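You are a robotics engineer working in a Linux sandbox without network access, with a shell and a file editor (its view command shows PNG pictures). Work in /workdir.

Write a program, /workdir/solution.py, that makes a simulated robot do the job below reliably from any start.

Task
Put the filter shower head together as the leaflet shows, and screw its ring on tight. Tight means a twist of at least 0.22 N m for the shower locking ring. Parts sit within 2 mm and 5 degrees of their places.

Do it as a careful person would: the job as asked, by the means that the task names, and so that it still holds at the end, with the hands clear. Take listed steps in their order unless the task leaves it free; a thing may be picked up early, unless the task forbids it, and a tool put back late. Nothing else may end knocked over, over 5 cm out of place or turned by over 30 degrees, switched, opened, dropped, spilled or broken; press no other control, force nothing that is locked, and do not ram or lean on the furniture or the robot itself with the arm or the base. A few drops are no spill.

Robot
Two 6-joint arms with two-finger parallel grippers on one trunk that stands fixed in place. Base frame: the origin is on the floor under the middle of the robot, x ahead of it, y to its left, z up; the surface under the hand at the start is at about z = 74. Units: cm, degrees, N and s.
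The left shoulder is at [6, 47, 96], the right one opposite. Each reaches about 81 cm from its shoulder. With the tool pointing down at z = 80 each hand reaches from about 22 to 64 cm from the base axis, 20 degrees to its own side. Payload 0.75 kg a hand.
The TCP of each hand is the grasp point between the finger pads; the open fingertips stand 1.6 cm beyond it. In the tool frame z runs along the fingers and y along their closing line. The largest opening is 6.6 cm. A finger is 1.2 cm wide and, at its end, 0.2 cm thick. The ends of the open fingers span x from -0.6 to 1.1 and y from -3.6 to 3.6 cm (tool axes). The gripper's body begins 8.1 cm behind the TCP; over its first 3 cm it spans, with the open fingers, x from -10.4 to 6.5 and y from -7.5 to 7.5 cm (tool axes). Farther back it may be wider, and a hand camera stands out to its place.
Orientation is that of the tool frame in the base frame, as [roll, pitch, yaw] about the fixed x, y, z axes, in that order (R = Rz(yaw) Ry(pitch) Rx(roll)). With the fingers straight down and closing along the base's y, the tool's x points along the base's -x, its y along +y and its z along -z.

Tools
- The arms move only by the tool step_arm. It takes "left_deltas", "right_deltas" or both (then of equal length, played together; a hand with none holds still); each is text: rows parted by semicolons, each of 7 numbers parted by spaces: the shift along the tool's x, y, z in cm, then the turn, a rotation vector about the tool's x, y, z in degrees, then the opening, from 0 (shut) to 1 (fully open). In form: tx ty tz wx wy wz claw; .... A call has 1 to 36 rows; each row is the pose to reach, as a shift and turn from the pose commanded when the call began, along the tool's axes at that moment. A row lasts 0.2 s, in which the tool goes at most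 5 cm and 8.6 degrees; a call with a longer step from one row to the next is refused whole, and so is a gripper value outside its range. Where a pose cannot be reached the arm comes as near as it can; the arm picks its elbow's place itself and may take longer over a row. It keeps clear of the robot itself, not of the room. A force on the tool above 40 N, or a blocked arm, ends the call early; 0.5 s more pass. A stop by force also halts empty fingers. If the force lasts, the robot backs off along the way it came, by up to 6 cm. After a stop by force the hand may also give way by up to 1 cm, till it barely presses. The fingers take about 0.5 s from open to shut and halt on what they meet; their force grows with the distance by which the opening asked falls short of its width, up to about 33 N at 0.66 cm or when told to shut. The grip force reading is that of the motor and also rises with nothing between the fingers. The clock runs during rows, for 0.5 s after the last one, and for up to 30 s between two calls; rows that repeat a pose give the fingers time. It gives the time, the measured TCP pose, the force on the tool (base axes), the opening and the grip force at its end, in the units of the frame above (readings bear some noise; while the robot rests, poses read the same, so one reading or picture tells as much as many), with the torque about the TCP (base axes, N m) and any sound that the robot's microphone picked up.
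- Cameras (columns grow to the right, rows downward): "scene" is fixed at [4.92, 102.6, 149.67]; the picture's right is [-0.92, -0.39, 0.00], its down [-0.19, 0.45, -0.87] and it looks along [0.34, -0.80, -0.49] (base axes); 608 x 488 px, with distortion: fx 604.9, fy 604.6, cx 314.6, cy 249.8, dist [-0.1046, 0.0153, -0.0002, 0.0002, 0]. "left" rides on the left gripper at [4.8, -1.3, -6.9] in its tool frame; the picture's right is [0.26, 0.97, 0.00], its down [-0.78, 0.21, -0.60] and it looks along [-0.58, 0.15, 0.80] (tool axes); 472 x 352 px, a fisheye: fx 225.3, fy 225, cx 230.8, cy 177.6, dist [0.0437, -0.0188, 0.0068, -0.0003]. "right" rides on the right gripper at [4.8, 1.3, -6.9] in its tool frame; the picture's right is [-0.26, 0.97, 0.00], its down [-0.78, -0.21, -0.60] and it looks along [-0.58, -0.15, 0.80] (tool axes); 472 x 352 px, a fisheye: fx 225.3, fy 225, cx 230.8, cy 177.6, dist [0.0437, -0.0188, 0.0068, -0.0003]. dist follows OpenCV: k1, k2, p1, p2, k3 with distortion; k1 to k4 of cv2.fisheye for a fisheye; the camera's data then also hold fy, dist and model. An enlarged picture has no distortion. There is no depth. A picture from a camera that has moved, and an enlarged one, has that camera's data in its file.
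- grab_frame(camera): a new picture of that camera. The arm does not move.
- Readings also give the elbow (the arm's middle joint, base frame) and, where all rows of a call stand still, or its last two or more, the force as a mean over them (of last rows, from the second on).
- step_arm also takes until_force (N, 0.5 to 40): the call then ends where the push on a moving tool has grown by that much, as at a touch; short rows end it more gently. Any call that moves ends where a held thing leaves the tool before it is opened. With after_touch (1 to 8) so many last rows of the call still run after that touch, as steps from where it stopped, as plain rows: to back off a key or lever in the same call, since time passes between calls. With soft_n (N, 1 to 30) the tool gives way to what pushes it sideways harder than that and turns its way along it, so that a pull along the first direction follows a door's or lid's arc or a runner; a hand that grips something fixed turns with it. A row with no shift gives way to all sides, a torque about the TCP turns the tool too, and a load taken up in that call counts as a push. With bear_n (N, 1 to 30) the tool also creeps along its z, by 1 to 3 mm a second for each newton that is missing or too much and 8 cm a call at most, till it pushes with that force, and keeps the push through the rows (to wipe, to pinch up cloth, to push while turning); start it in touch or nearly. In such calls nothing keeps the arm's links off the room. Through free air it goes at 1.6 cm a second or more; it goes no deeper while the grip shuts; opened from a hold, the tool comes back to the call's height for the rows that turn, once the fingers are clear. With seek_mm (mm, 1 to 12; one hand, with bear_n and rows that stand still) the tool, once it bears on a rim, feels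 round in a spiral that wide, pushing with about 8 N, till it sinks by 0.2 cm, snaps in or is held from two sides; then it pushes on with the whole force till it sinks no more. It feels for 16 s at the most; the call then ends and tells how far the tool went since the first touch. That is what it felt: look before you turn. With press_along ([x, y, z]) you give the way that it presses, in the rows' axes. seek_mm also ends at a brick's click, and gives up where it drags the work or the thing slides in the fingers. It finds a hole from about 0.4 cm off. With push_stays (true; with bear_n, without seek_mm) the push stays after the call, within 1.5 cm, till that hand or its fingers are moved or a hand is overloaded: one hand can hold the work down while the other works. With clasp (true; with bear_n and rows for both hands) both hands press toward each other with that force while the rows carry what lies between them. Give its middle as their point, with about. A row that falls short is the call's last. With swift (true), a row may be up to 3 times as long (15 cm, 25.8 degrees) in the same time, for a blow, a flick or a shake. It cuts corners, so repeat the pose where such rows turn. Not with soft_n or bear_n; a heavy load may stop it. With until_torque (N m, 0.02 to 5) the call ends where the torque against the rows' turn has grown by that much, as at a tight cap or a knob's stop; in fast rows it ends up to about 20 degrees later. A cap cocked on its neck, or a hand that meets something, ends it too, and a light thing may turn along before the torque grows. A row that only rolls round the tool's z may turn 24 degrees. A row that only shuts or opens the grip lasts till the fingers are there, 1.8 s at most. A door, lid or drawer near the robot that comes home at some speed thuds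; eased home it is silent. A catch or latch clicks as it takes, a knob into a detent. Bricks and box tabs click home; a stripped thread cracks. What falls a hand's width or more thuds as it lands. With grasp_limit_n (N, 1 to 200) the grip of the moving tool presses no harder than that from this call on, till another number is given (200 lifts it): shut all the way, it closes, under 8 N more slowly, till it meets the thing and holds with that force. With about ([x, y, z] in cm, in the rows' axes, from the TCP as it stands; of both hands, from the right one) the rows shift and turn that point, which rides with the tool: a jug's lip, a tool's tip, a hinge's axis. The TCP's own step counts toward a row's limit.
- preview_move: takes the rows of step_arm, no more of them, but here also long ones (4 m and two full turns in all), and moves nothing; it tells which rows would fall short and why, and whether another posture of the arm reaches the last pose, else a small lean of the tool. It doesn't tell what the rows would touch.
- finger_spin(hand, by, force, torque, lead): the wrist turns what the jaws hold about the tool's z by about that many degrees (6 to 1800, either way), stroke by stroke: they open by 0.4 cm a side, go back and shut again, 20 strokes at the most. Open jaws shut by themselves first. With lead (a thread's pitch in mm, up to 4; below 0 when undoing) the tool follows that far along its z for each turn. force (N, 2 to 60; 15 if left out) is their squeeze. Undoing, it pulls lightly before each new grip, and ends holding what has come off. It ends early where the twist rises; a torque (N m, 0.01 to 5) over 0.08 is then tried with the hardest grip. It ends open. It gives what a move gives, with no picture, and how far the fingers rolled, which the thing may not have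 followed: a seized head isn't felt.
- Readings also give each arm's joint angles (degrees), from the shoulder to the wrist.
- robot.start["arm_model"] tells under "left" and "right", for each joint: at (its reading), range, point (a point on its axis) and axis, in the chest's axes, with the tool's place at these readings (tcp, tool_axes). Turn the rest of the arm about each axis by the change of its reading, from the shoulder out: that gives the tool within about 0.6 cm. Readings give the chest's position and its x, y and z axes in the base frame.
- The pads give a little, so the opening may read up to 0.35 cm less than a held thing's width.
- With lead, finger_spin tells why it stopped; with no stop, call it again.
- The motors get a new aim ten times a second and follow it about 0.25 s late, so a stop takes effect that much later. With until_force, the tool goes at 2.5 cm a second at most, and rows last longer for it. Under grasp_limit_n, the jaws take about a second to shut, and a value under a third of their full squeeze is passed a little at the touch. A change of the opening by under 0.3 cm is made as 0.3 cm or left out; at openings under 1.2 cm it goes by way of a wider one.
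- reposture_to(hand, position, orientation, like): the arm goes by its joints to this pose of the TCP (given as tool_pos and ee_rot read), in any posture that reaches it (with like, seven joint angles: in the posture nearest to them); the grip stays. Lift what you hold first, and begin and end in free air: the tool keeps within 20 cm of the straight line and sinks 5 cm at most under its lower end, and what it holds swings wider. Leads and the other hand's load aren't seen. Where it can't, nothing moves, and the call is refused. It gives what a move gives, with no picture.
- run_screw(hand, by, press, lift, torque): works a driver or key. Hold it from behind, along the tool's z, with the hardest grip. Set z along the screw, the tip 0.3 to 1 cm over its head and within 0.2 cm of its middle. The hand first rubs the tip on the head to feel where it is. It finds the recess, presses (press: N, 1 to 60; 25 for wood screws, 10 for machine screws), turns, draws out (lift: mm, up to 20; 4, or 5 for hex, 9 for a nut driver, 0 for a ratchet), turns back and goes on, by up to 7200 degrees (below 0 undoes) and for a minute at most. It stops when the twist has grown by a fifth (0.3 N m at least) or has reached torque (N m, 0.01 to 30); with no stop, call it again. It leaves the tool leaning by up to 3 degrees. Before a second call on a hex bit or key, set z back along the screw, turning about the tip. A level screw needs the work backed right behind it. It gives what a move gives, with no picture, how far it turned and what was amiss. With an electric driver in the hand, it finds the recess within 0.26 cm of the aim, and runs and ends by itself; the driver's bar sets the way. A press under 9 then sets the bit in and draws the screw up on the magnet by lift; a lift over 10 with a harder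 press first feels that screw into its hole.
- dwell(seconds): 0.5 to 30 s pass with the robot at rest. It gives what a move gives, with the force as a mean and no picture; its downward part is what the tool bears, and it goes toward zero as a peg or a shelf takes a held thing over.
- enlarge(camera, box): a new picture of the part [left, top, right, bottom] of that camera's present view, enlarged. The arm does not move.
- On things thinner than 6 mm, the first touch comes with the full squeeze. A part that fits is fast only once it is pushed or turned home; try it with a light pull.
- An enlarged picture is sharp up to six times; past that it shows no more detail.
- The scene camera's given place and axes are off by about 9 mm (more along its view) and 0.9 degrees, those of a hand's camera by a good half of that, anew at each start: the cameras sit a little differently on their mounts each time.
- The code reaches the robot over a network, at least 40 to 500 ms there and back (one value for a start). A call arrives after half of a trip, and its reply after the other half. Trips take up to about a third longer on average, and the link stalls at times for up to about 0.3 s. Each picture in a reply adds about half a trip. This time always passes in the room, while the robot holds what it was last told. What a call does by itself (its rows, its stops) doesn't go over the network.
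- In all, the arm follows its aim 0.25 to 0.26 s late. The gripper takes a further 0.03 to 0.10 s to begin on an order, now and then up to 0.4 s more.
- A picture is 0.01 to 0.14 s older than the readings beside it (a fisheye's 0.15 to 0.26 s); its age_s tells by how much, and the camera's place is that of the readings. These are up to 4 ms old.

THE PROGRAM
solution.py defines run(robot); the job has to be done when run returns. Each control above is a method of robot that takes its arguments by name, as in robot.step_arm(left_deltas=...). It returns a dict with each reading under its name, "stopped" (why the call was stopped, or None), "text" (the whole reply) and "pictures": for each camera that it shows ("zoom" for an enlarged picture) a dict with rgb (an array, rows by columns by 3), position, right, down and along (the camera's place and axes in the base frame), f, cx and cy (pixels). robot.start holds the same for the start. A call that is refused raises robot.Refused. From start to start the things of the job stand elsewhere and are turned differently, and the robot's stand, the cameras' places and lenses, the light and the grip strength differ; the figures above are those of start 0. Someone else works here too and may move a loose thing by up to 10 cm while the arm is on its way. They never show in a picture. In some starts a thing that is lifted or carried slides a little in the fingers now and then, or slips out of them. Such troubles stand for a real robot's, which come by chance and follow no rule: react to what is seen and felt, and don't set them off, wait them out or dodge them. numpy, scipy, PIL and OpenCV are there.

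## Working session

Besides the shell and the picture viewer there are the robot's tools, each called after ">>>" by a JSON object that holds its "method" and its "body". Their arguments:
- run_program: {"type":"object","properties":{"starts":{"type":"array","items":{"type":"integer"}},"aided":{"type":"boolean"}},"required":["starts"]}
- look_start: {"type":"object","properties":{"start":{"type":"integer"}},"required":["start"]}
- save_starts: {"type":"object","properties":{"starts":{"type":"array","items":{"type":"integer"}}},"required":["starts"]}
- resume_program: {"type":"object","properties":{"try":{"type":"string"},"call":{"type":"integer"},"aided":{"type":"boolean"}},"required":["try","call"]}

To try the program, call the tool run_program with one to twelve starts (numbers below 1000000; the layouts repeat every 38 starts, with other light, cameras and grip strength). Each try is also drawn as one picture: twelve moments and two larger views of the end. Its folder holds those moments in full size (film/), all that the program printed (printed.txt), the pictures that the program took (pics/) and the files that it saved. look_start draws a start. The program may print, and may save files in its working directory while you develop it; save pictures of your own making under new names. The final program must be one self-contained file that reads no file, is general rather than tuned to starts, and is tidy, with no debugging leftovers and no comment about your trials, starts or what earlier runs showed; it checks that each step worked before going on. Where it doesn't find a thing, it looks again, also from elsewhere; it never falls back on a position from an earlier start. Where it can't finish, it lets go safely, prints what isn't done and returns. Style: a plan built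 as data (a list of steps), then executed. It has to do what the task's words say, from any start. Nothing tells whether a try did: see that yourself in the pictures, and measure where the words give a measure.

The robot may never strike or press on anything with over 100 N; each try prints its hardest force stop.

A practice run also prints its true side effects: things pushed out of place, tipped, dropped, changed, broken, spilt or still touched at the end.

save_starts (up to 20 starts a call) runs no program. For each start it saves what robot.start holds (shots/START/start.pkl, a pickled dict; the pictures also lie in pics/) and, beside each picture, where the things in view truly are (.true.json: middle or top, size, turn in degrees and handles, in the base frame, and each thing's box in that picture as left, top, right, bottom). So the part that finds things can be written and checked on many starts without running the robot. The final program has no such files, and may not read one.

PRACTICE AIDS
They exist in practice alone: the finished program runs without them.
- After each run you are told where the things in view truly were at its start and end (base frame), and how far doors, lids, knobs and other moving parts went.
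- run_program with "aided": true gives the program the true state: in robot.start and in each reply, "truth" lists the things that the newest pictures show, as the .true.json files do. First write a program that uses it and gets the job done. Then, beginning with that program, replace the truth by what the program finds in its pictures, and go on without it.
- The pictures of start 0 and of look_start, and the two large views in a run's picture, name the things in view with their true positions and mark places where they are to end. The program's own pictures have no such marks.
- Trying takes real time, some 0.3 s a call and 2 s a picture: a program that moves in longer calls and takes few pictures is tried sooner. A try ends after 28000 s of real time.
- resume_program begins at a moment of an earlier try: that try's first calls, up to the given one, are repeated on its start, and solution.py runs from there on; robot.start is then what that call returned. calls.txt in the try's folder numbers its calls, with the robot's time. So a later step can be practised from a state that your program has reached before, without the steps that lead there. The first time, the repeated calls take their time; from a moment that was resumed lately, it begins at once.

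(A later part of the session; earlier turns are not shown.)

```bash
cd /workdir; cat src/c_vision.py
```

```text
# ------------------------------------------------------------------ seeing

@dataclass
class Shape:
    """A round thing; z runs along its axis, from its main top face."""
    circles: list           # sharp edges: (radius, z)
    solids: list            # what blocks the view: (inner radius, outer radius, lowest z, highest z)

    @property
    def radius(self):
        return max(solid[1] for solid in self.solids)

    @property
    def foot(self):
        return min(solid[2] for solid in self.solids)

    @property
    def top(self):
        return max(solid[3] for solid in self.solids)


SHAPES = {
    "strainer": Shape([(2.07, -0.04), (2.07, -0.42), (1.8, 0), (0.5, 1.3), (0.38, 1.44)],
                      [(0, 2.07, -0.42, -0.04), (0, 0.5, 0, 1.3), (0, 0.38, 0, 1.44)]),
    "filter": Shape([(2.08, -0.02), (2.08, -2.15), (0.7, 0.86), (0.6, 0.96), (0.69, 0)],
                    [(0, 2.08, -2.15, -0.02), (0, 0.69, 0, 0.86), (0, 0.6, 0, 0.96), (0, 2, -2.2, -2)]),
    "seal": Shape([(2.53, -0.02), (2.53, -0.21), (1.82, -0.04), (1.77, -0.64)],
                  [(1.82, 2.53, -0.21, -0.02), (1.77, 2.16, -0.64, -0.21), (1.9, 2.1, -0.8, 0)]),
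    "plate": Shape([(2.53, -0.02), (2.53, -0.28), (0.7, 0.97), (0.69, 0)],
                   [(0, 2.53, -0.28, -0.02), (0, 0.69, 0, 0.97), (0, 1.7, -0.8, -0.2)]),
    "ring": Shape([(2.14, -0.02), (2.9, 0), (2.96, -0.27), (2.94, -1.94)],
                  [(2.14, 2.9, -0.2, -0.02), (2.6, 2.94, -1.94, -0.27), (2.65, 2.85, -1.96, 0)]),
    "body": Shape([(2.15, -0.1), (2.25, 0), (2.46, 0), (2.55, -0.12), (2.81, -1.2), (2.9, -1.36)],
                  [(2.15, 2.55, -1.2, -0.12), (2.25, 2.46, -0.12, 0), (2.15, 2.89, -4.6, -1.36)]),
}
HANDLE_END, HANDLE_AXIS = 18.0, -2.3
TABLE, BOARD_TOP = 74.0, 75.2
BOARD_HALF = np.array([14.0, 22.0])
CELL = 0.25
GROUND = np.dstack(np.meshgrid(np.arange(6, 80, CELL), np.arange(-50, 50, CELL), indexing="ij"))


def finger_corners(opening, side, back=-1.0):
    """A finger as a wedge in the tool frame: four corners at its tip, four farther back."""
    tip = np.array([[0.87, 0.0, 1.6], [-0.13, 0.0, 1.6], [0.87, 0.17, 1.6], [-0.13, 0.17, 1.6]])
    flare = np.array([[0.2, 0.0, -1], [-0.33, 0.08, -1], [0.2, 0.44, -1], [-0.33, 0.44, -1]])
    return (np.vstack([tip, tip + flare * (1.6 - back)]) + (0, opening / 2, 0)) * (1, side, 1)


def gradients(image):
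    return cv2.Sobel(image, -1, 1, 0, scale=1 / 8), cv2.Sobel(image, -1, 0, 1, scale=1 / 8)


def edge_tensor(image):
    """Per pixel: the edge's direction as a doubled angle (two values), and its energy."""
    gx, gy = gradients(image)
    return np.dstack([(gx * gx - gy * gy).sum(2), 2 * (gx * gy).sum(2), (gx * gx + gy * gy).sum(2)])


def sample(image, pixels):
    grid = pixels.reshape(-1, pixels.shape[-2], 2).astype(np.float32)
    return cv2.remap(image, grid, None, cv2.INTER_LINEAR).reshape(pixels.shape[:-1] + image.shape[2:])


class View:
    """An enlarged picture and the pose of its camera."""

    def __init__(self, picture, camera):
        self.rgb, self.camera = picture["rgb"], camera
        self.f, self.middle = picture["f"], np.array([picture["cx"], picture["cy"]]) - 0.5
        lab = cv2.cvtColor(self.rgb.astype(np.float32) / 255, cv2.COLOR_RGB2Lab)
        self.lab = cv2.GaussianBlur(lab, (0, 0), 0.8)
        self.tint = self.lab[..., 1:] / (self.lab[..., :1] + 16)
        self.tensor = edge_tensor(self.lab * np.float32([1, 1.5, 1.5]))
        self.free = np.zeros(self.rgb.shape[:2], np.uint8)
        self.free[3:-3, 3:-3] = 1
        self.cover = []

    @property
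    def eye(self):
        return self.camera[:3, 3]

    def pixels(self, points):
        v = (points - self.eye) @ self.camera[:3, :3]
        return self.f * v[..., :2] / np.maximum(v[..., 2:], 0.1) + self.middle

    def from_above(self, image, height):
        """A picture's values over GROUND."""
        return sample(image, self.pixels(np.dstack([GROUND, np.full(GROUND.shape[:2], height)])))

    def mask_fingers(self, tool, opening):
        for side in (-1, 1):
            corners = self.pixels(apply(tool, finger_corners(opening, side, -4)))
            hull = cv2.convexHull(np.round(corners).astype(np.int32))
            cv2.fillConvexPoly(self.free, hull, 0)
            cv2.polylines(self.free, [hull], True, 0, 9)
        return self

    def hidden(self, points, shape, T):
        """Which points the shape at T hides from the camera."""
        local, eye = apply(inv(T), points), apply(inv(T), self.eye)
        slope = (eye - local)[:, :2] / (eye - local)[:, 2:]
        nearest = -(local[:, :2] * slope).sum(1) / (slope * slope).sum(1)
        out = np.zeros(len(points), bool)
        for inner, outer, bottom, top in shape.solids:
            low, high = np.maximum(bottom - local[:, 2], 0), top - local[:, 2]
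            least, first, last = (norm(local[:, :2] + slope * rise[:, None], axis=1)
                                  for rise in (np.clip(nearest, low, high), low, high))
            out |= (high > low + 0.004) & (least < outer - 0.004) & (np.maximum(first, last) > inner + 0.004)
        return out

    def outline(self, shape, T, count=72):
        """Points on the edges that the camera can see, and the edges' directions there."""
        points, along = [], []
        for radius, z in shape.circles:
            a = np.linspace(0, 2 * np.pi, count if radius > 1.2 else count // 2, endpoint=False)
            points.append(np.c_[radius * np.cos(a), radius * np.sin(a), 0 * a + z])
            along.append(np.c_[-np.sin(a), np.cos(a), 0 * a])
        points, along = apply(T, np.vstack(points)), np.vstack(along) @ T[:3, :3].T
        seen = ~np.any([self.hidden(points, *thing) for thing in [(shape, T)] + self.cover], axis=0)
        return points[seen], along[seen]

    def nearest_edges(self, points, along, reach):
        """For each point: its normal in the picture, the way to the best edge, and how good that is."""
        at = self.pixels(points)
        normal = unit(self.pixels(points + 0.01 * along) - at)[:, ::-1] * (1, -1)
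        offsets = np.arange(-reach - 1.0, reach + 2.0)
        line = at[:, None] + normal[:, None] * offsets[:, None]
        tensor = sample(self.tensor, line)
        nx, ny = normal.T[:, :, None]
        energy = np.maximum(tensor[..., 0] * (nx * nx - ny * ny) + tensor[..., 1] * 2 * nx * ny, 0)
        before, here, after = (np.sqrt(energy[:, i:len(offsets) - 2 + i]) for i in range(3))
        way = offsets[1:-1] + 0.5 * (before - after) / np.minimum(before - 2 * here + after, -1e-6)
        way = np.clip(way, -2 * reach, 2 * reach)
        worth = energy[:, 1:-1] / (tensor[:, 1:-1, 2] + 4) * np.exp(-2 * (way / reach) ** 2)
        worth *= (here >= before) & (here > after) & (sample(self.free, line)[:, 1:-1] > 0)
        best = np.arange(len(points)), worth.argmax(1)
        return normal, way[best], worth[best]

    def snap(self, edges, T, reaches, stiffness, upright=0.0):
        """Move T till edges(T) lie on the picture's edges; gives it and the share that match."""
        score = 0.0
        for reach in reaches:
            points, along = edges(T)
            free = sample(self.free, self.pixels(points)[None])[0] > 0 if len(points) else []
            if np.sum(free) < 20:
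                return T, 0.0
            points, along = points[free], along[free]
            normal, way, worth = self.nearest_edges(points, along, reach)
            at, lever = self.pixels(points), np.radians(points - T[:3, 3])
            moves = list(np.eye(3)) + [np.cross(axis, lever) for axis in np.eye(3)]
            A = np.array([((self.pixels(points + 1e-3 * m) - at) * normal).sum(1) / 1e-3 for m in moves])
            lean = np.r_[0, 0, 0, np.degrees(np.cross(T[:3, 2], UP))]
            pull = upright * np.array([0, 0, 0, 1, 1, 0])
            step = np.linalg.solve((A * worth) @ A.T + np.diag(stiffness + pull), (A * worth) @ way + pull * lean)
            T = pose(T[:3, 3] + step[:3], twist(step)[:3, :3] @ T[:3, :3])
            score = worth.sum() / max(len(worth), 0.5 * len(free))
        return T, score

    def scan(self, shape, guess, spread, depths, tilts):
        """Poses around the guess, best first, by sliding the outline over the picture's edges."""
        cell, ray, distance = 0.08, unit(guess[:3, 3] - self.eye), norm(guess[:3, 3] - self.eye)
        plane = stood(pose(guess[:3, 3]), -ray)
        half, whole = int(3.4 / cell), int((3.4 + spread) / cell)
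        x, y = np.meshgrid(*[np.arange(-whole, whole + 1) * cell] * 2)
        grid = self.pixels(apply(plane, np.dstack([x, y, 0 * x])))
        soft = cv2.GaussianBlur(self.lab, (0, 0), 0.4 * cell * self.f / distance)
        tensor = edge_tensor(sample(soft, grid) * np.float32([1, 1.5, 1.5]))
        field = tensor[..., :2] / (tensor[..., 2:] + 16) * sample(self.free, grid)[..., None]

        def flat(points):
            way = points - self.eye
            return way @ plane[:3, :2] / (way @ ray)[:, None] * distance / cell

        found = []
        leans = [turn("z", a) @ turn("x", t) @ turn("z", -a) for t in tilts for a in range(0, 360, 45)]
        for T in [guess @ lean for lean in leans] or [guess]:
            points, along = self.outline(shape, T, 120)
            for depth in depths if len(points) else ():
                at = flat(points + depth * ray)
                tx, ty = unit(flat(points + depth * ray + 0.01 * along) - at).T
                column, row = np.clip(np.round(at).astype(int) + half, 0, 2 * half).T
                stencil = np.zeros((2 * half + 1, 2 * half + 1, 2), np.float32)
                np.add.at(stencil, (row, column), np.c_[ty * ty - tx * tx, -2 * tx * ty])
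                _, score, _, peak = cv2.minMaxLoc(cv2.matchTemplate(field, stencil, cv2.TM_CCORR))
                spot = apply(plane, np.r_[np.add(peak, half - whole) * cell, 0])
                place = self.eye + (spot - self.eye) * (1 + depth / distance)
                found.append((score / len(points), pose(place, T[:3, :3])))
        return [T for _, T in sorted(found, key=lambda entry: -entry[0])]

    def locate(self, shape, guess, spread, depths, tilts=(), upright=0.0, possible=lambda T: True):
        """The shape's pose near the guess, and the share of its edges that the picture shows."""
        starts = list(filter(possible, self.scan(shape, guess, spread, depths, ())))[:3]
        if tilts:
            starts += list(filter(possible, self.scan(shape, guess, spread, depths, tilts)))[:5]
        fits = [self.snap(lambda T: self.outline(shape, T), start, (6, 5, 4, 3, 3, 2, 2, 2),
                          np.repeat([5, 0.002], 3), upright) for start in starts]
        return max((fit for fit in fits if possible(fit[0])), key=lambda fit: fit[1], default=(guess, 0.0))

    def colours_fit(self, name, T):
        """Only the seal is red, and only the filter has a blue knob."""
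        a = np.linspace(0, 2 * np.pi, 24)
        face, knob = (np.median(sample(self.tint, self.pixels(apply(T, points))[None])[0], axis=0)
                      for points in (np.c_[r * np.cos(a), r * np.sin(a), 0 * a + z] for r, z in ((2, 0), (0.3, 0.96))))
        red, blue = face[0] > 0.3, knob[1] < -0.25
        return red if name == "seal" else not red and blue == (name == "filter")


def finger_edges(opening):
    """Points on the open fingers' silhouettes (tool frame), their directions and each finger's middle."""
    points, along, middles = [], [], []
    for side in (-1, 1):
        corner = finger_corners(opening, side)
        for a, b, count in ((2, 6, 24), (0, 1, 16), (1, 5, 24)):
            points.append(corner[a] + np.linspace(0.1, 0.9, count)[:, None] * (corner[b] - corner[a]))
            along += [unit(corner[b] - corner[a])] * count
            middles += [corner.mean(0)] * count
    return np.vstack(points), np.array(along), np.array(middles)


def find_fingers(view, opening):
    """The tool's pose in a view whose camera is given in the tool frame, and how well it fits."""
    points, along, middles = finger_edges(opening)
    at = view.pixels(points)
    out = unit(view.pixels(points + 0.01 * along) - at)[:, ::-1] * (1, -1)
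    out *= np.sign(((at - view.pixels(middles)) * out).sum(1))[:, None]
    light = np.log(np.maximum(view.lab[..., 0], 0) + 15)
    across = np.arange(-1.5, 1.51, 0.1)
    best, T = -np.inf, np.eye(4)
    for depth in across[::3]:
        shifts = apply(pose(axes=view.camera[:3, :3]), [(x, y, depth) for x in across for y in across])
        at = view.pixels(points + shifts[:, None])
        score = np.minimum(sample(light, at + 4 * out) - sample(light, at - 4 * out), 0.6).mean(1)
        if score.max() > best:
            best, T = score.max(), pose(shifts[score.argmax()])
    for reaches, turning in (((8, 5, 3), 1e5), ((5, 4, 3, 3, 3, 3, 3), 0.05)):
        T, score = view.snap(lambda T: (apply(T, points), along @ T[:3, :3].T), T, reaches, np.repeat([5, turning], 3))
    return T, score


def handle_edges(T, eye):
    """Points on the silhouette of the body's handle, which lies along -x, and their directions."""
    x = np.linspace(4.5, 15, 40)
    radius = np.interp(x, (4, 7, 9.8, 10, 15), (0.9, 1.05, 1.15, 1.28, 1.3))
    axis = apply(T, np.c_[-x, 0 * x, 0 * x + HANDLE_AXIS])
    aside = radius[:, None] * unit(np.cross(T[:3, 0], axis - eye))
    return np.vstack([axis + aside, axis - aside]), np.tile(T[:3, 0], (2 * len(x), 1))


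def find_handle(view, cup):
    """The body's pose with the way that its handle points, and how well that fits."""
    reach = max(2, round(0.4 * view.f / norm(cup[:3, 3] - view.eye)))
    poses = [pose(cup[:3, 3]) @ turn("z", yaw) for yaw in np.arange(0, 360, 0.75)]
    return max(((T, view.nearest_edges(*handle_edges(T, view.eye), reach)[2].mean()) for T in poses),
               key=lambda fit: fit[1])


def ring_gap(view, ring):
    """How far the ring's top seems to stand over the spray plate."""
    view.cover = [(SHAPES["ring"], ring)]
    return max(np.arange(0.2, 1.2, 0.04),
               key=lambda gap: view.nearest_edges(*view.outline(SHAPES["plate"], raised(ring, -gap)), 2)[2].mean())


def inside_board(board, points):
    """How far inside the board's edge points lie."""
    local = (np.asarray(points)[..., :2] - board[:2, 3]) @ board[:2, :2]
    return (BOARD_HALF - abs(local)).min(-1)


def board_edges(T, eye):
    """Points on the board's silhouette and their directions."""
    points, along = [], []
    for axis, side in product((0, 1), (-1, 1)):
        edge = np.zeros((60, 3))
        side_shows = side * apply(inv(T), eye)[axis] > BOARD_HALF[axis]
        edge[:, axis] = side * (BOARD_HALF[axis] - (0 if side_shows else 0.1))
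        edge[:, 1 - axis] = np.linspace(-0.95, 0.95, 60) * BOARD_HALF[1 - axis]
        edge[:, 2] = (TABLE - BOARD_TOP) * side_shows
        points.append(apply(T, edge))
        along += [T[:3, 1 - axis]] * 60
    return np.vstack(points), np.array(along)


def find_board(view):
    """The pose of the green board's top, and how well it fits."""
    seen = view.from_above(view.free, BOARD_TOP) > 0
    redness = view.tint[..., 0]
    level = np.percentile(view.from_above(redness, BOARD_TOP)[seen], 8)
    green = np.clip((level + 0.17 - redness) / 0.17, 0, 1) * (view.lab[..., 0] > 15)
    field = np.clip(view.from_above(green, BOARD_TOP) - 0.65, -0.2, 0.2) * seen
    patch = GROUND[:160, :220] - GROUND[80, 110]
    fits = []
    for yaw in range(-15, 16, 3):
        stencil = np.where(inside_board(turn("z", yaw), patch) > 0, 1, 0).astype(np.float32)
        _, score, _, (column, row) = cv2.minMaxLoc(cv2.matchTemplate(field, stencil, cv2.TM_CCORR))
        fits.append((-score, shift(*GROUND[row + 80, column + 110], BOARD_TOP) @ turn("z", yaw)))
    sketch = copy(view)
    sketch.tensor = edge_tensor(np.dstack([16 * green] * 3))
    return sketch.snap(lambda T: board_edges(T, view.eye), cheapest(fits)[1], (16, 12, 9, 6, 4, 3, 3, 2),
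                       np.full(6, 0.2))


def find_spots(view, board, count=12):
    """Places where something round differs in colour from the board and the table, clearest first."""
    tint, seen = view.from_above(view.tint, BOARD_TOP), view.from_above(view.free, BOARD_TOP) > 0
    inside = inside_board(board, GROUND)
    ahead = abs((GROUND - board[:2, 3]) @ board[:2, 0])
    on, off = seen & (inside > 2), seen & (inside < -2) & (ahead < BOARD_HALF[0])
    if not (on.any() and off.any()):
        return []
    green, wood = np.median(tint[on], axis=0), np.median(tint[off], axis=0)
    share = np.clip((tint - green) @ (wood - green) / norm(wood - green) ** 2, inside < -1.8, inside < 1.0)
    odd = np.minimum(norm(tint - green - share[..., None] * (wood - green), axis=2), 0.12) * seen

    x, y = np.meshgrid(*[np.arange(-5.5, 5.6, CELL)] * 2)
    radius, bearing = np.hypot(x, y), np.degrees(np.arctan2(y, x))

    def sectors(inner, outer):
        kernels = [(radius > inner) & (radius < outer) & ((bearing - start) % 360 < 45) for start in range(0, 360, 45)]
        return np.sort([cv2.filter2D(odd, -1, np.float32(kernel / kernel.sum())) for kernel in kernels], axis=0)

    score = sectors(1.2, 2.8)[:4].mean(0) - sectors(3.8, 5.5)[2:6].mean(0)
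    score *= np.where(ahead < BOARD_HALF[0] + 3.5, 1, 0.4) * (inside > -16) * seen
    spots = []
    while len(spots) < count and score.max() > 0.02:
        spots.append(np.r_[GROUND[np.unravel_index(score.argmax(), score.shape)], BOARD_TOP])
        score[norm(GROUND - spots[-1][:2], axis=2) < 3.8] = 0
    return spots
```

```bash
cd /workdir; cat src/d_plan.py
```

```text
# ---------------------------------------------------------------- planning

LEAFLET_LEAN = np.radians(28)
PLATFORM_EDGE, PLATFORM_TOP = 18.3, 83.0
UPRIGHT_REACH = 56.5
IMPOSSIBLE = 100


@dataclass
class Handling:
    """How a thing is gripped and where it goes; heights are those of its main top face over the rim."""
    tip: tuple              # where the fingertips go, in the thing's frame
    width: float
    approach: float         # opening on the way to it
    squeeze: float
    tilt: float = 0         # how far the hand may lean from its axis when it is put in
    release: float = 0      # height at which it is let go
    seat: float = 0         # height at which it ends
    pad: float = 0.3        # where on the pads it lies, along the tool's x
    wall: float = 0         # radius of its wall, if it is pinched by that


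HANDLING = {
    "strainer": Handling((0, 0, 0.3), 1.0, 2.6, 20, 12, -1.7, -3.58),
    "filter": Handling((0, 0, 0.2), 1.4, 3.0, 20, 32, -1.1, -1.3),
    "seal": Handling((0, 0, -0.5), 0.75, 2.2, 12, 22, 0.15, 0.3, wall=2.1),
    "plate": Handling((0, 0, 0.25), 1.4, 3.0, 20, 32, 0.55, 0.72),
    "ring": Handling((0, 0, -1.3), 5.9, 6.6, 22, 32, 1.3, 1.55, pad=0.15),
    "body": Handling((-5.5, 0, HANDLE_AXIS - 1.5), 2.3, 5.2, 33),
    "handle": Handling((-14.0, 0, HANDLE_AXIS - 1.5), 2.6, 5.6, 33),
}


def hand_balls(tool, opening):
    """The hand as balls: middles in the base frame and radii; the first two are the fingertips."""
    fingers = [(x, side * (opening / 2 + out), z, r)
               for x, out, z, r in ((0.35, -0.1, 1.1, 0.5), (0.3, -0.1, 0.2, 0.9), (0.2, 0.1, -1.2, 1.3),
                                    (0.1, 0.4, -3.2, 1.8), (0, 0.3, -5.8, 2.1)) for side in (-1, 1)]
    rail = [(0, y, -10.4, 2.3) for y in (-5.4, -2.7, 0, 2.7, 5.4)]
    rest = [(5, 0, -8.3, 2.4), (-4.5, 0, -11, 2.6), (-8, 0, -10.8, 2.7), (0, 0, -15, 3.6), (0, 0, -20, 3.8)]
    balls = np.array(fingers + rail + rest)
    return apply(tool, balls[:, :3]), balls[:, 3]


def posts(name, T):
    """A thing as upright cylinders: x, y, radius, top."""
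    shape = SHAPES[name]
    out = [(*T[:2, 3], shape.radius, T[2, 3] + shape.top + shape.radius * norm(T[:2, 2]) / 2)]
    if name == "body":
        out += [(*(T[:2, 3] - x * T[:2, 0]), 1.4, T[2, 3] + HANDLE_AXIS + 1.3)
                for x in np.linspace(3.5, HANDLE_END - 1, 10)]
    return np.array(out)


def room_between(ones, others):
    return (norm(ones[:, None, :2] - others[:, :2], axis=2) - ones[:, None, 2] - others[:, 2]).min()


def gap_beyond(sideways, upward):
    """Distance from a solid that ends at a side and at a top."""
    return np.hypot(np.maximum(sideways, 0), np.maximum(upward, 0)) + np.minimum(np.maximum(sideways, upward), 0)


def excess(value):
    return max(value, 0.0)


def grip_pose(name, T, spin, tilt):
    how = HANDLING[name]
    tip = shift(*how.tip) @ shift(z=0.5 * abs(np.sin(np.radians(tilt))))
    return T @ tip @ turn("z", spin) @ shift(y=how.wall) @ turn("y", -tilt) @ FINGERS_DOWN @ shift(-how.pad, 0, -1.6)


class World:
    """Where things are believed to be, and the choice of grips and places."""

    def __init__(self, left, right):
        self.left, self.right = left, right
        self.board = None
        self.things = {}
        self.seated = {}
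        self.kept_free = None

    def shape(self, name):
        """A thing's shape; the body's includes what is in it."""
        layers = [(SHAPES[name], 0)] + [(SHAPES[part], up) for part, up in self.seated.items() if name == "body"]
        return Shape([(radius, z + up) for shape, up in layers for radius, z in shape.circles],
                     [(*solid[:2], solid[2] + up, solid[3] + up) for shape, up in layers for solid in shape.solids])

    def ground(self, point):
        return np.interp(inside_board(self.board, point), (-2.5, 0.5), (TABLE, BOARD_TOP))

    def resting(self, name, place):
        return shift(*place[:2], self.ground(place) - SHAPES[name].foot)

    def can_lie(self, name, T):
        """Whether a thing can rest at a pose, neither sunk into anything nor in the air."""
        if name != "body" and self.in_cup(T):
            return HANDLING[name].seat - 0.9 < T[2, 3] - self.things["body"][2, 3] < 4.5
        return -1.2 < T[2, 3] - self.resting(name, T[:3, 3])[2, 3] < 2.2

    def obstacles(self, *but):
        return np.vstack([posts(name, T) for name, T in self.things.items() if name not in but] + [np.zeros(4)])

    def board_grid(self, step):
        x, y = (np.arange(3 - half, half - 2.9, step) for half in BOARD_HALF)
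        return apply(self.board, [(a, b, 0) for a in x for b in y])

    # -- how good a pose of the hand is

    def crowding(self, tool, opening, obstacles):
        """A penalty for a hand that comes near anything."""
        middle, radius = hand_balls(tool, opening)
        z = middle[:, 2]
        sideways = norm(middle[:, None, :2] - obstacles[:, :2], axis=2) - obstacles[:, 2]
        things = gap_beyond(sideways, z[:, None] - obstacles[:, 3]).min(1) - radius
        ground = z - np.where(inside_board(self.board, middle) > 0, BOARD_TOP, TABLE) - radius
        ground[:4] += (1.2, 1.2, 0.8, 0.8)
        beyond = (middle[:, :2] - self.board[:2, 3]) @ self.board[:2, 0] - BOARD_HALF[0]
        leaflet = (z - TABLE) * np.sin(LEAFLET_LEAN) - (beyond - 1.5) * np.cos(LEAFLET_LEAN) - radius
        platform = gap_beyond(middle[:, 0] - PLATFORM_EDGE, z - PLATFORM_TOP) - radius + 0.5
        gaps = things, ground, leaflet + 0.3 * np.maximum(1 - leaflet, 0), platform
        return 10 * sum(excess(1.2 - gap.min()) ** 2 for gap in gaps)

    def effort(self, arm, tool, opening, obstacles):
        """How awkward it is for the arm to come to this pose along the tool's axis."""
        strain = arm.strain(tool) or arm.strain(backed(tool, 8))
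        if strain > 0:
            return IMPOSSIBLE + strain
        spin = arm.solve(tool)[5]
        return abs(spin) / 80 + abs(spin - arm.joints[5]) / 240 + sum(
            self.crowding(backed(tool, by), width, obstacles) / 2 for by, width in ((0, opening), (3.5, FULL_OPENING)))

    def viewpoint(self, arm, point, distance):
        """A pose near the arm's present one from which its camera looks steeply down on a point."""
        outward = np.degrees(np.arctan2(*(point - SHOULDER[arm.side])[1::-1]))
        obstacles, options = self.obstacles(), []
        for tilt, spin in product((0, 12, 24, 36), range(0, 360, 15)):
            tool = backed(pose(point) @ turn("z", outward) @ turn("y", -tilt) @ turn("z", spin) @ FINGERS_DOWN, distance)
            slant = angle((tool @ arm.mount)[:3, 3] - point, UP)
            cost = IMPOSSIBLE * arm.strain(tool) + self.crowding(tool, FULL_OPENING, obstacles)
            options.append((cost + excess(slant - 22) / 5 + tilt / 30 + norm(arm.solve(tool) - arm.joints) / 100, tool))
        return cheapest(options)[1]

    # -- the parts

    def set_down(self, arm, name, in_hand, place, obstacles):
        """The cheapest way to bring a held part to a place: its cost and its pose there."""
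        options = [place @ turn("z", spin) for spin in range(0, 360, 15)]
        return cheapest((self.effort(arm, T @ inv(in_hand), HANDLING[name].approach, obstacles), T) for T in options)

    def put_in(self, arm, name, in_hand, slack=0):
        """Like set_down, for the part's place in the body."""
        how = HANDLING[name]
        place = raised(self.things["body"], how.release)
        cost, T = self.set_down(arm, name, in_hand, place, self.obstacles(name, "body"))
        return cost + IMPOSSIBLE * (angle(in_hand[:3, 2], -UP) > how.tilt + slack), T

    def free_places(self, name):
        """Free places on the board from which the right hand can take a part and put it in."""
        obstacles, options, places = self.obstacles(name), [], []
        if self.kept_free is not None:
            obstacles = np.vstack([obstacles, posts("body", self.kept_free)])
        for point in self.board_grid(1.5):
            T = self.resting(name, point)
            room, stretch = room_between(posts(name, T), obstacles), self.right.reach(point) - UPRIGHT_REACH
            if room > 1.8 and stretch < HANDLING[name].tilt / 5:
                edge = excess(5.5 - inside_board(self.board, point))
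                options.append((excess(3.5 - room) + edge + excess(stretch) / 3 + self.left.reach(point) / 8, T))
        for _, T in sorted(options, key=lambda option: option[0]):
            if all(apart(T, other) > 4 for other in places):
                places.append(T)
        return places[:8]

    def put_aside(self, arm, name, in_hand, places):
        """Like set_down, for the best of some places."""
        obstacles = self.obstacles(name)
        ways = [self.set_down(arm, name, in_hand, place, obstacles) for place in places]
        return cheapest([(cost + rank / 4, T) for rank, (cost, T) in enumerate(ways)] + [(2 * IMPOSSIBLE, None)])

    def choose_grip(self, arms, name):
        """The cost, arm, spin and tilt with which to take a part."""
        T = self.things[name]
        obstacles = self.obstacles(name, "body") if self.in_cup(T) else self.obstacles(name)
        places, options = self.free_places(name), []
        for arm, tilt in product(arms, (0, 10, 20, 30, 37, -10, -20)):
            cost, spin = cheapest((self.effort(arm, grip_pose(name, T, spin, tilt), HANDLING[name].approach, obstacles),
                                   spin) for spin in range(0, 360, 15))
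            if cost < IMPOSSIBLE:
                in_hand = inv(grip_pose(name, np.eye(4), 0, tilt))
                onward = self.put_in(arm, name, in_hand)[0] if self.kept_free is None else IMPOSSIBLE
                cost += onward if onward < 10 else 10 + self.put_aside(arm, name, in_hand, places)[0]
            options.append((cost + abs(tilt) / 8, arm, spin, tilt))
        return cheapest(options)

    # -- the body

    def choose_hold(self, body):
        """The left hand's grip on the handle, clear of the right hand as that turns over the cup."""
        ring = raised(body, HANDLING["ring"].seat - 0.8)
        turning = [hand_balls(grip_pose("ring", ring, spin, 0), FULL_OPENING) for spin in range(0, 360, 20)]
        others, sizes = (np.concatenate(column) for column in zip(*turning))
        options = []
        for spin, tilt in product((0, 180), range(-30, 31, 10)):
            tool = grip_pose("handle", body, spin, tilt)
            middle, radius = hand_balls(tool, HANDLING["handle"].width)
            gap = (norm(middle[:, None] - others, axis=2) - sizes - radius[:, None]).min()
            cost = self.effort(self.left, tool, HANDLING["handle"].approach, np.zeros((1, 4)))
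            options.append((cost + excess(3.2 - gap) ** 2 + abs(tilt) / 30, self.left, spin, tilt))
        return cheapest(options)

    def lie(self, body, slack=0):
        """How badly the body would lie at a pose for being filled."""
        cup, grip = body[:3, 3], apply(body, HANDLING["handle"].tip)
        stretch = self.right.reach(cup) - UPRIGHT_REACH
        cup_inside, grip_inside = inside_board(self.board, [cup, grip])
        if max(stretch, 3.6 - cup_inside, -grip_inside) > slack:
            return IMPOSSIBLE
        return (excess(stretch + 2) + excess(self.left.reach(cup) - 57) / 3 + excess(self.left.reach(grip) - 52) / 2
                + excess(5.5 - cup_inside) ** 2 / 2 + excess(2.5 - grip_inside))

    def body_lies_well(self):
        """Whether the body may stay where it is; one that is being filled is judged more mildly."""
        body = self.things["body"]
        slack, cost = (2, 16) if self.seated else (0.8, 8)
        return self.lie(body, slack) < IMPOSSIBLE and self.choose_hold(body)[0] < cost

    def in_cup(self, T):
        return "body" in self.things and apart(T, self.things["body"]) < 2.5

    def rooms(self, body):
        """How far each loose part is from the body at a pose."""
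        outline = posts("body", body)
        return {name: room_between(outline, posts(name, T)) for name, T in self.things.items() if not self.in_cup(T)}

    def in_the_way(self, body):
        return [name for name, room in self.rooms(body).items() if room < 1.4]

    def choose_carry(self, arms, target):
        """The grip with which to carry the body to a pose."""
        obstacles = self.obstacles("body", *self.in_the_way(target))
        return cheapest((sum(self.effort(arm, grip_pose("body", T, spin, tilt), HANDLING["body"].approach, obstacles)
                             for T in (self.things["body"], target)) + abs(tilt) / 20, arm, spin, tilt)
                        for arm, spin, tilt in product(arms, (0, 180), range(-30, 31, 10)))

    def choose_lie(self):
        """The cost and pose of the best place for the body."""
        body, options = self.things["body"], []
        points = self.board_grid(1.0)
        for point, yaw in product(points[self.right.reach(points) < UPRIGHT_REACH], range(-180, 1, 10)):
            T = self.resting("body", point) @ turn("z", yaw)
            cost = self.lie(T) + apart(T, body) / 20 + angle(T[:3, 0], body[:3, 0]) / 90
            if cost < IMPOSSIBLE:
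                options.append((cost + sum(4 if room < 1.4 else excess(3 - room) ** 2
                                           for room in self.rooms(T).values()), T))
        best, tried = (IMPOSSIBLE, body), []
        for cost, T in sorted(options, key=lambda option: option[0]):
            if cost > best[0] - 1 or len(tried) > 60:
                break
            if all(apart(T, other) > 2.5 or angle(T[:3, 0], other[:3, 0]) > 15 for other in tried):
                tried.append(T)
                cost += self.choose_hold(T)[0] + self.choose_carry((self.left, self.right), T)[0]
                best = cheapest([best, (cost, T)])
        return best
```

```bash
cd /workdir; cat src/e_job.py
```

```text
# ----------------------------------------------------------------- the job

TRAVEL_HEIGHT = 87.0
STROKE = 285.0
TIGHT_TWIST, TWIST_MARGIN = 0.22, 0.28
PARKING = (28, 36, 98)
FINGER_CHECKS = ((42, 19, 104), (34, 26, 100), (46, 28, 96))
STATIONS = (((30, 16, 110), (46, 0)), ((40, 20, 104), (55, 6)), ((26, 24, 104), (33, 14)), ((30, 12, 108), (44, -10)))


def own_side(arm, point):
    """A point that is given for the left arm, mirrored for the right one."""
    return np.array(point) * (1, np.sign(SHOULDER[arm.side][1]), 1)


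def station(arm, place, target):
    """The hand at a place, turned so that its camera overlooks a target on the table."""
    place, target = own_side(arm, place), own_side(arm, (*target, BOARD_TOP))
    return stood(pose(place) @ turn("z", -15 * np.sign(place[1])) @ FINGERS_DOWN, unit(target - place))


@dataclass
class Load:
    arm: Arm
    name: str
    in_hand: np.ndarray


class Job:
    def __init__(self, robot):
        self.robot = robot
        self.arms = [Arm(robot, side) for side in ("left", "right")]
        self.left, self.right = self.arms
        self.world = World(*self.arms)
        self.load = None
        self.holder = None
        self.tight = False

    # -- moving about

    def fly(self, arm, target, **options):
        """Go to the target over the top of everything."""
        here, way = arm.pose, []
        if apart(here, target) > 3 or norm(step_between(here, target)[3:]) > 20:
            way = [raised(T, TRAVEL_HEIGHT - T[2, 3]) for T in (here, target) if T[2, 3] < TRAVEL_HEIGHT - 0.5]
        arm.move(*way, target, **options)

    def park(self, arm):
        parked = pose(own_side(arm, PARKING)) @ FINGERS_DOWN
        if arm is not self.holder and apart(arm.pose, parked) > 5:
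            self.fly(arm, parked)

    def travel(self, arm, target, **options):
        """Like fly, with the other hand out of the way."""
        self.park(self.left if arm is self.right else self.right)
        self.fly(arm, target, **options)

    # -- looking

    def measure(self, view, name, guess, spread, depths=(-1, 0, 1)):
        """A thing's pose near a guess, and how well it fits."""
        world, possible = self.world, lambda T: self.world.can_lie(name, T)
        if name == "body":
            T, score = view.locate(world.shape(name), stood(guess), spread, (-1, 0, 1), (), 30, possible)
            return stood(T), score
        if "body" in world.things:
            view.cover = [(world.shape("body"), world.things["body"])]
        T, score = view.locate(SHAPES[name], stood(guess), spread, depths, (15, 30), 0, possible)
        return T, score * view.colours_fit(name, T)

    def lose(self, name, why):
        self.world.things.pop(name, None)
        return Trouble(why)

    def inspect(self, arm, name, spread):
        """Measure a thing anew from close by."""
        world, guess = self.world, self.world.things[name]
        T, score = self.measure(arm.view(guess[:3, 3], 3.4 + spread), name, guess, spread)
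        if score < 0.35:
            raise self.lose(name, f"the {name} is not where it was")
        world.things[name] = T
        return T

    def inspect_body(self, arm):
        """Look the body over from above, cup and handle."""
        world = self.world
        self.travel(arm, world.viewpoint(arm, apply(world.things["body"], (-4, 0, 0)), 14), opening=FULL_OPENING)
        cup = self.inspect(arm, "body", 3)
        world.things["body"], score = find_handle(arm.view(apply(cup, (-6, 0, HANDLE_AXIS)), 14), cup)
        if score < 0.25:
            raise self.lose("body", "the body's handle does not show")

    def missing(self):
        known = [*self.world.things, *self.world.seated] + ([self.load.name] if self.load else [])
        return [name for name in SHAPES if name not in known]

    def identify(self, arm, wide, spot):
        """See whether one of the missing things lies where the wide view shows a spot."""
        world, fits = self.world, []

        def above(height):
            return spot + (wide.eye - spot) * (height - spot[2]) / (wide.eye - spot)[2]

        if room_between(np.r_[above(BOARD_TOP + 1.5)[:2], 0][None], world.obstacles()) < 1:
            return
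        view = arm.view(above(BOARD_TOP + 1.5), 6)
        for name in self.missing():
            guess = world.resting(name, above(world.ground(spot) - SHAPES[name].foot / 2))
            T, score = self.measure(view, name, guess, 2.5)
            if score > 0.4:
                T, handle = find_handle(wide, T) if name == "body" else (T, 1)
                if handle > 0.3:
                    fits.append((-score, name, T))
        if fits:
            _, name, world.things[name] = cheapest(fits)

    def look_in_cup(self, arm, name):
        """Look whether a part lies in or on the cup, and note it as seated if it is home."""
        world, home = self.world, raised(self.world.things["body"], HANDLING[name].seat)
        self.travel(arm, world.viewpoint(arm, world.things["body"][:3, 3], 7), rest=3, opening=FULL_OPENING)
        T, score = self.measure(arm.view(world.things["body"][:3, 3], 5), name, home, 2, (-4, -3, -2, -1, 0))
        if score > 0.35:
            if apart(T, home) < 1.2 and T[2, 3] - home[2, 3] < 0.9 and angle(T[:3, 2], UP) < 4:
                world.seated[name] = HANDLING[name].seat
            else:
                world.things[name] = T

    # -- handling

    def choose(self, choice, arms, name):
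        cost, arm, spin, tilt = choice(arms)
        if cost >= IMPOSSIBLE:
            raise self.lose(name, f"no hand can get at the {name}")
        return arm, spin, tilt

    def close_on(self, arm, name, tool):
        how = HANDLING[name]
        arm.move(backed(tool, 2.5), opening=how.approach)
        if norm(arm.settle(tool, 0.12, pace=0.8)) > 0.6:
            raise Trouble(f"the fingers do not get down around the {name}")
        if not -0.45 < arm.grip(0, grasp_limit_n=how.squeeze) - how.width < 0.35:
            raise Trouble(f"the fingers missed the {name}")

    def take_part(self, name):
        world = self.world
        arm, spin, tilt = self.choose(lambda arms: world.choose_grip(arms, name), self.arms, name)
        self.travel(arm, backed(grip_pose(name, world.things[name], spin, tilt), 8), opening=FULL_OPENING)
        T = self.inspect(arm, name, 3)
        _, spin, tilt = self.choose(lambda arms: world.choose_grip(arms, name), [arm], name)
        self.fly(arm, backed(grip_pose(name, T, spin, tilt), 3.5), rest=3)
        T = self.inspect(arm, name, 1)
        level = BOARD_TOP - SHAPES[name].foot
        if inside_board(world.board, T[:3, 3]) > 2 and abs(T[2, 3] - level) < 1.2 and angle(T[:3, 2], UP) < 5:
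            T = arm.calibrate(T, level)
        self.close_on(arm, name, grip_pose(name, T, spin, tilt))
        self.load = Load(arm, name, inv(arm.pose) @ T)
        del world.things[name]
        arm.move(raised(arm.pose, 2.5), pace=0.6, rest=0, free=False)

    def take_handle(self, grip, choice):
        """Grip the body by its handle; gives the arm."""
        world = self.world
        arm, _, _ = self.choose(choice, self.arms, "body")
        self.inspect_body(arm)
        _, spin, tilt = self.choose(choice, [arm], "body")
        self.fly(arm, backed(grip_pose(grip, world.things["body"], spin, tilt), 6), rest=3)
        view = arm.view(apply(world.things["body"], HANDLING[grip].tip), 9)
        body, score = view.snap(lambda T: handle_edges(T, view.eye), world.things["body"], (24, 16, 10, 6, 6),
                                np.array([5, 5, 1e6, 1e6, 1e6, 1e6]))
        if score < 0.25:
            raise self.lose("body", "the body is not where it was")
        world.things["body"] = body
        self.close_on(arm, grip, grip_pose(grip, body, spin, tilt))
        return arm

    def see_load(self):
        """Measure how the part sits in the hand; gives the view."""
        arm, name = self.load.arm, self.load.name
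        view = arm.view(apply(arm.pose @ self.load.in_hand, (0, 0, -1)), 5.4)
        T, score = view.locate(SHAPES[name], arm.pose @ self.load.in_hand, 1.0, (-0.5, 0, 0.5), (10, 20))
        if score < 0.3:
            raise Trouble(f"the {name} does not show in the hand")
        view.cover.append((SHAPES[name], T))
        self.load.in_hand = inv(arm.pose) @ T
        return view

    def let_go(self, arm):
        arm.grip(min(arm.opening + 1.5, FULL_OPENING))
        if self.load and self.load.arm is arm:
            self.load = None
        if self.holder is arm:
            self.holder = None
        if arm.pose[2, 3] < TRAVEL_HEIGHT - 1:
            arm.move(raised(arm.pose, 3), pace=1.2, rest=0, free=False)
        arm.move(raised(arm.pose, max(TRAVEL_HEIGHT - arm.pose[2, 3], 1)), opening=FULL_OPENING)

    def put_down(self):
        """Set the load down on the board."""
        world, load = self.world, self.load
        arm, name = load.arm, load.name
        if name == "body":
            T = world.kept_free if world.kept_free is not None else world.things["body"]
            arm.move(raised(arm.pose, 2.5), pace=0.5, rest=0, free=False)
            self.travel(arm, raised(T, 2.5) @ inv(load.in_hand), pace=1.8)
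        else:
            cost, T = world.put_aside(arm, name, load.in_hand, world.free_places(name))
            if cost >= IMPOSSIBLE:
                raise Trouble(f"there is no place to set the {name} down")
            self.travel(arm, raised(T, 2.5) @ inv(load.in_hand), rest=3)
            self.see_load()
            T = pose(T[:3, 3], stood(arm.pose @ load.in_hand)[:3, :3])
        arm.move(T @ inv(load.in_hand), pace=0.5, rest=3, free=False)
        world.things[name] = T
        self.let_go(arm)

    def sight_cup(self, spread):
        """Measure the load and the cup in one picture; gives the load's pose over the rim."""
        world = self.world
        cup, score = self.measure(self.see_load(), "body", world.things["body"], spread)
        if score < 0.25:
            raise self.lose("body", "the body is not where it was")
        world.things["body"] = cup
        return inv(cup) @ self.load.arm.pose @ self.load.in_hand

    def insert(self):
        """Lower the held part into the cup; tells whether that can be done as it is held."""
        world, load = self.world, self.load
        arm, name = load.arm, load.name
        how, foot = HANDLING[name], SHAPES[name].foot
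        top = max([0, *world.seated.values()])
        for height, spread in ((4.2, 2.5), (2.8, 0.8), (0.4, 0)):
            cost, T = world.put_in(arm, name, load.in_hand, slack=6)
            if cost >= IMPOSSIBLE:
                return False
            tool = T @ inv(load.in_hand)
            over = raised(tool, top + height - foot - how.release)
            if spread:
                self.travel(arm, over, rest=3)
                self.sight_cup(spread)
        arm.settle(over, 0.06, pace=0.8)
        if how.seat < 0:
            if any(arm.move(target, pace=pace, free=False)[2] < -0.6
                   for target, pace in ((raised(over, -1.2), 0.15), (tool, 0.3))):
                raise Trouble(f"the {name} does not go in")
        else:
            arm.move(tool, pace=0.15, free=False)
            T = self.sight_cup(0.8)
            if T[2, 3] > how.seat + 0.3 or angle(T[:3, 2], UP) > 4:
                raise Trouble(f"the {name} catches on an edge")
        return True

    def see_ring(self, guess, spread):
        """Measure the ring on the cup with the right camera; gives its pose and its height over the plate."""
        view = self.right.view(guess[:3, 3], 3.4 + spread)
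        ring, score = view.locate(SHAPES["ring"], stood(guess), spread, (-1, 0, 1), (), 30)
        if score < 0.35:
            raise self.lose("body", "the ring does not show on the body")
        return stood(ring), ring_gap(view, stood(ring))

    def grip_ring(self, ring):
        """Close the right hand on the ring, with its wrist wound back; gives the ring's pose."""
        arm = self.right
        _, spin = cheapest((abs(arm.solve(grip_pose("ring", ring, spin, 0))[5] + STROKE / 2), spin)
                           for spin in range(0, 360, 5))
        self.fly(arm, backed(grip_pose("ring", ring, spin, 0), 4), rest=3, opening=FULL_OPENING)
        ring = pose(self.see_ring(ring, 2)[0][:3, 3], ring[:3, :3])
        self.close_on(arm, "ring", grip_pose("ring", ring, spin, 0))
        return ring

    def tighten(self):
        """Wind the wrist up degree by degree; tells whether the ring comes to bear the twist."""
        arm = self.right
        arm.grip(0, grasp_limit_n=33)
        for _ in range(15):
            arm.roll(1, 2)
            if arm.torque[2] > TIGHT_TWIST + TWIST_MARGIN:
                return True
        return False

    # -- the steps; each does nothing if it is done already

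    def find_board(self):
        """Calibrate both cameras on the fingers, and both arms on the board."""
        if self.world.board is not None:
            return
        seen = []
        for arm in sorted(self.arms, key=lambda arm: abs(arm.pose[1, 3])):
            for place in FINGER_CHECKS:
                self.fly(arm, pose(own_side(arm, place)) @ FINGERS_DOWN, opening=FULL_OPENING)
                if arm.calibrate_camera():
                    break
            else:
                raise Trouble(f"the {arm.side} camera does not show the fingers clearly")
        for arm in self.arms:
            for place, target in STATIONS:
                self.fly(arm, station(arm, place, target))
                board, score = find_board(arm.wide_view())
                if score > 0.65:
                    break
            else:
                raise Trouble("the work board is not in sight")
            seen.append(arm.calibrate(board, BOARD_TOP))
        middle = np.mean(seen, axis=0)[:2, 3]
        ahead = np.mean([arm.calibrate(board, BOARD_TOP, middle) for arm, board in zip(self.arms, seen)], axis=0)[:2, 0]
        self.world.board = shift(*middle, BOARD_TOP) @ turn("z", np.degrees(np.arctan2(ahead[1], ahead[0])))

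    def find_things(self):
        """Look for whatever is missing, from one place after another."""
        free = [arm for arm in self.arms[::-1] if not (self.load and self.load.arm is arm)]
        for (place, target), arm in product(STATIONS, free):
            if not self.missing():
                return
            if self.load:
                self.park(self.load.arm)
            self.fly(arm, station(arm, place, target))
            wide = arm.wide_view()
            for spot in find_spots(wide, self.world.board):
                if self.missing():
                    self.identify(arm, wide, spot)
        if "body" in self.world.things and len(self.missing()) == 1 and not self.load:
            self.look_in_cup(self.right, self.missing()[0])
        if self.missing():
            raise Trouble("not found: " + ", ".join(self.missing()))

    def lay_body(self):
        """Lay the body where the right hand can turn the ring while the left one holds the handle."""
        world = self.world
        if self.load and self.load.name == "body":
            self.put_down()
        if self.tight or world.body_lies_well():
            world.kept_free = None
            return
        if self.load:
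            self.put_down()
        cost, target = world.choose_lie()
        if cost >= IMPOSSIBLE:
            raise Trouble("the body cannot be brought within reach of both hands")
        world.kept_free = target
        for name in world.in_the_way(target):
            self.take_part(name)
            self.put_down()
        arm = self.take_handle("body", lambda arms: world.choose_carry(arms, target))
        self.load = Load(arm, "body", inv(arm.pose) @ world.things["body"])
        self.put_down()
        world.kept_free = None
        self.inspect_body(arm)
        if not world.body_lies_well():
            raise Trouble("the body did not come to lie where it should")

    def fit(self, name):
        """Put a part into the cup, by way of another grip if need be."""
        for _ in range(3):
            if name in self.world.seated:
                return
            if self.load and self.load.name != name:
                self.put_down()
            if not self.load:
                self.take_part(name)
            arm = self.load.arm
            if self.insert():
                self.let_go(arm)
                self.look_in_cup(arm, name)
                if name not in self.world.seated:
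                    raise Trouble(f"the {name} is not seated")
            else:
                self.put_down()
        if name not in self.world.seated:
            raise Trouble(f"no grip on the {name} lets it be put in")

    def screw_ring(self):
        """Hold the handle with the left hand and turn the ring with the right one till it is tight."""
        world, arm = self.world, self.right
        if self.tight:
            return
        self.holder = self.take_handle("handle", lambda arms: world.choose_hold(world.things["body"]))
        ring = raised(world.things["body"], world.seated["ring"])
        for _ in range(8):
            ring = self.grip_ring(ring)
            arm.move(raised(arm.pose, -0.4), free=False)
            if arm.roll(STROKE, 35, until_torque=0.3) or arm.torque[2] > 0.4:
                if self.see_ring(ring, 1)[1] > 0.65:
                    arm.roll(-60, 8)
                elif self.tighten():
                    self.tight = True
                    return
            self.let_go(arm)
        raise Trouble("the ring does not come tight")

    def clear_hands(self):
        for arm in self.arms[::-1]:
            if arm.pose[2, 3] < TRAVEL_HEIGHT + 2:
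                self.let_go(arm)
        for arm in self.arms[::-1]:
            self.park(arm)

    # -- after trouble

    def recover(self):
        """Bring both hands up, and forget a load that has left the fingers."""
        for arm in self.arms[::-1]:
            if self.load and self.load.arm is arm:
                if abs(arm.grip(0) - HANDLING[self.load.name].width) < 0.5:
                    arm.move(raised(arm.pose, excess(TRAVEL_HEIGHT + 1 - arm.pose[2, 3])), pace=1.5)
                    continue
                self.world.things.pop(self.load.name, None)
            elif arm.pose[2, 3] > TRAVEL_HEIGHT + 2:
                continue
            self.let_go(arm)


# ---------------------------------------------------------------- the plan

PLAN = [
    ("find the work board", Job.find_board),
    ("find the body and the parts", Job.find_things),
    ("lay the body within reach", Job.lay_body),
    ("put the strainer in", Job.fit, "strainer"),
    ("put the filter in", Job.fit, "filter"),
    ("put the seal in", Job.fit, "seal"),
    ("put the spray plate on", Job.fit, "plate"),
    ("put the locking ring on", Job.fit, "ring"),
    ("screw the ring tight", Job.screw_ring),
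    ("take the hands clear", Job.clear_hands),
]
TRIES = 5


def run(robot):
    job = Job(robot)
    failures = [0] * len(PLAN)
    while max(failures) < TRIES:
        index = 0
        try:
            if any(failures):
                job.recover()
            for index, (_, action, *arguments) in enumerate(PLAN):
                action(job, *arguments)
            return
        except (Trouble, robot.Refused) as trouble:
            failures[index] += 1
            print(f"Could not {PLAN[index][0]}: {trouble}")
```

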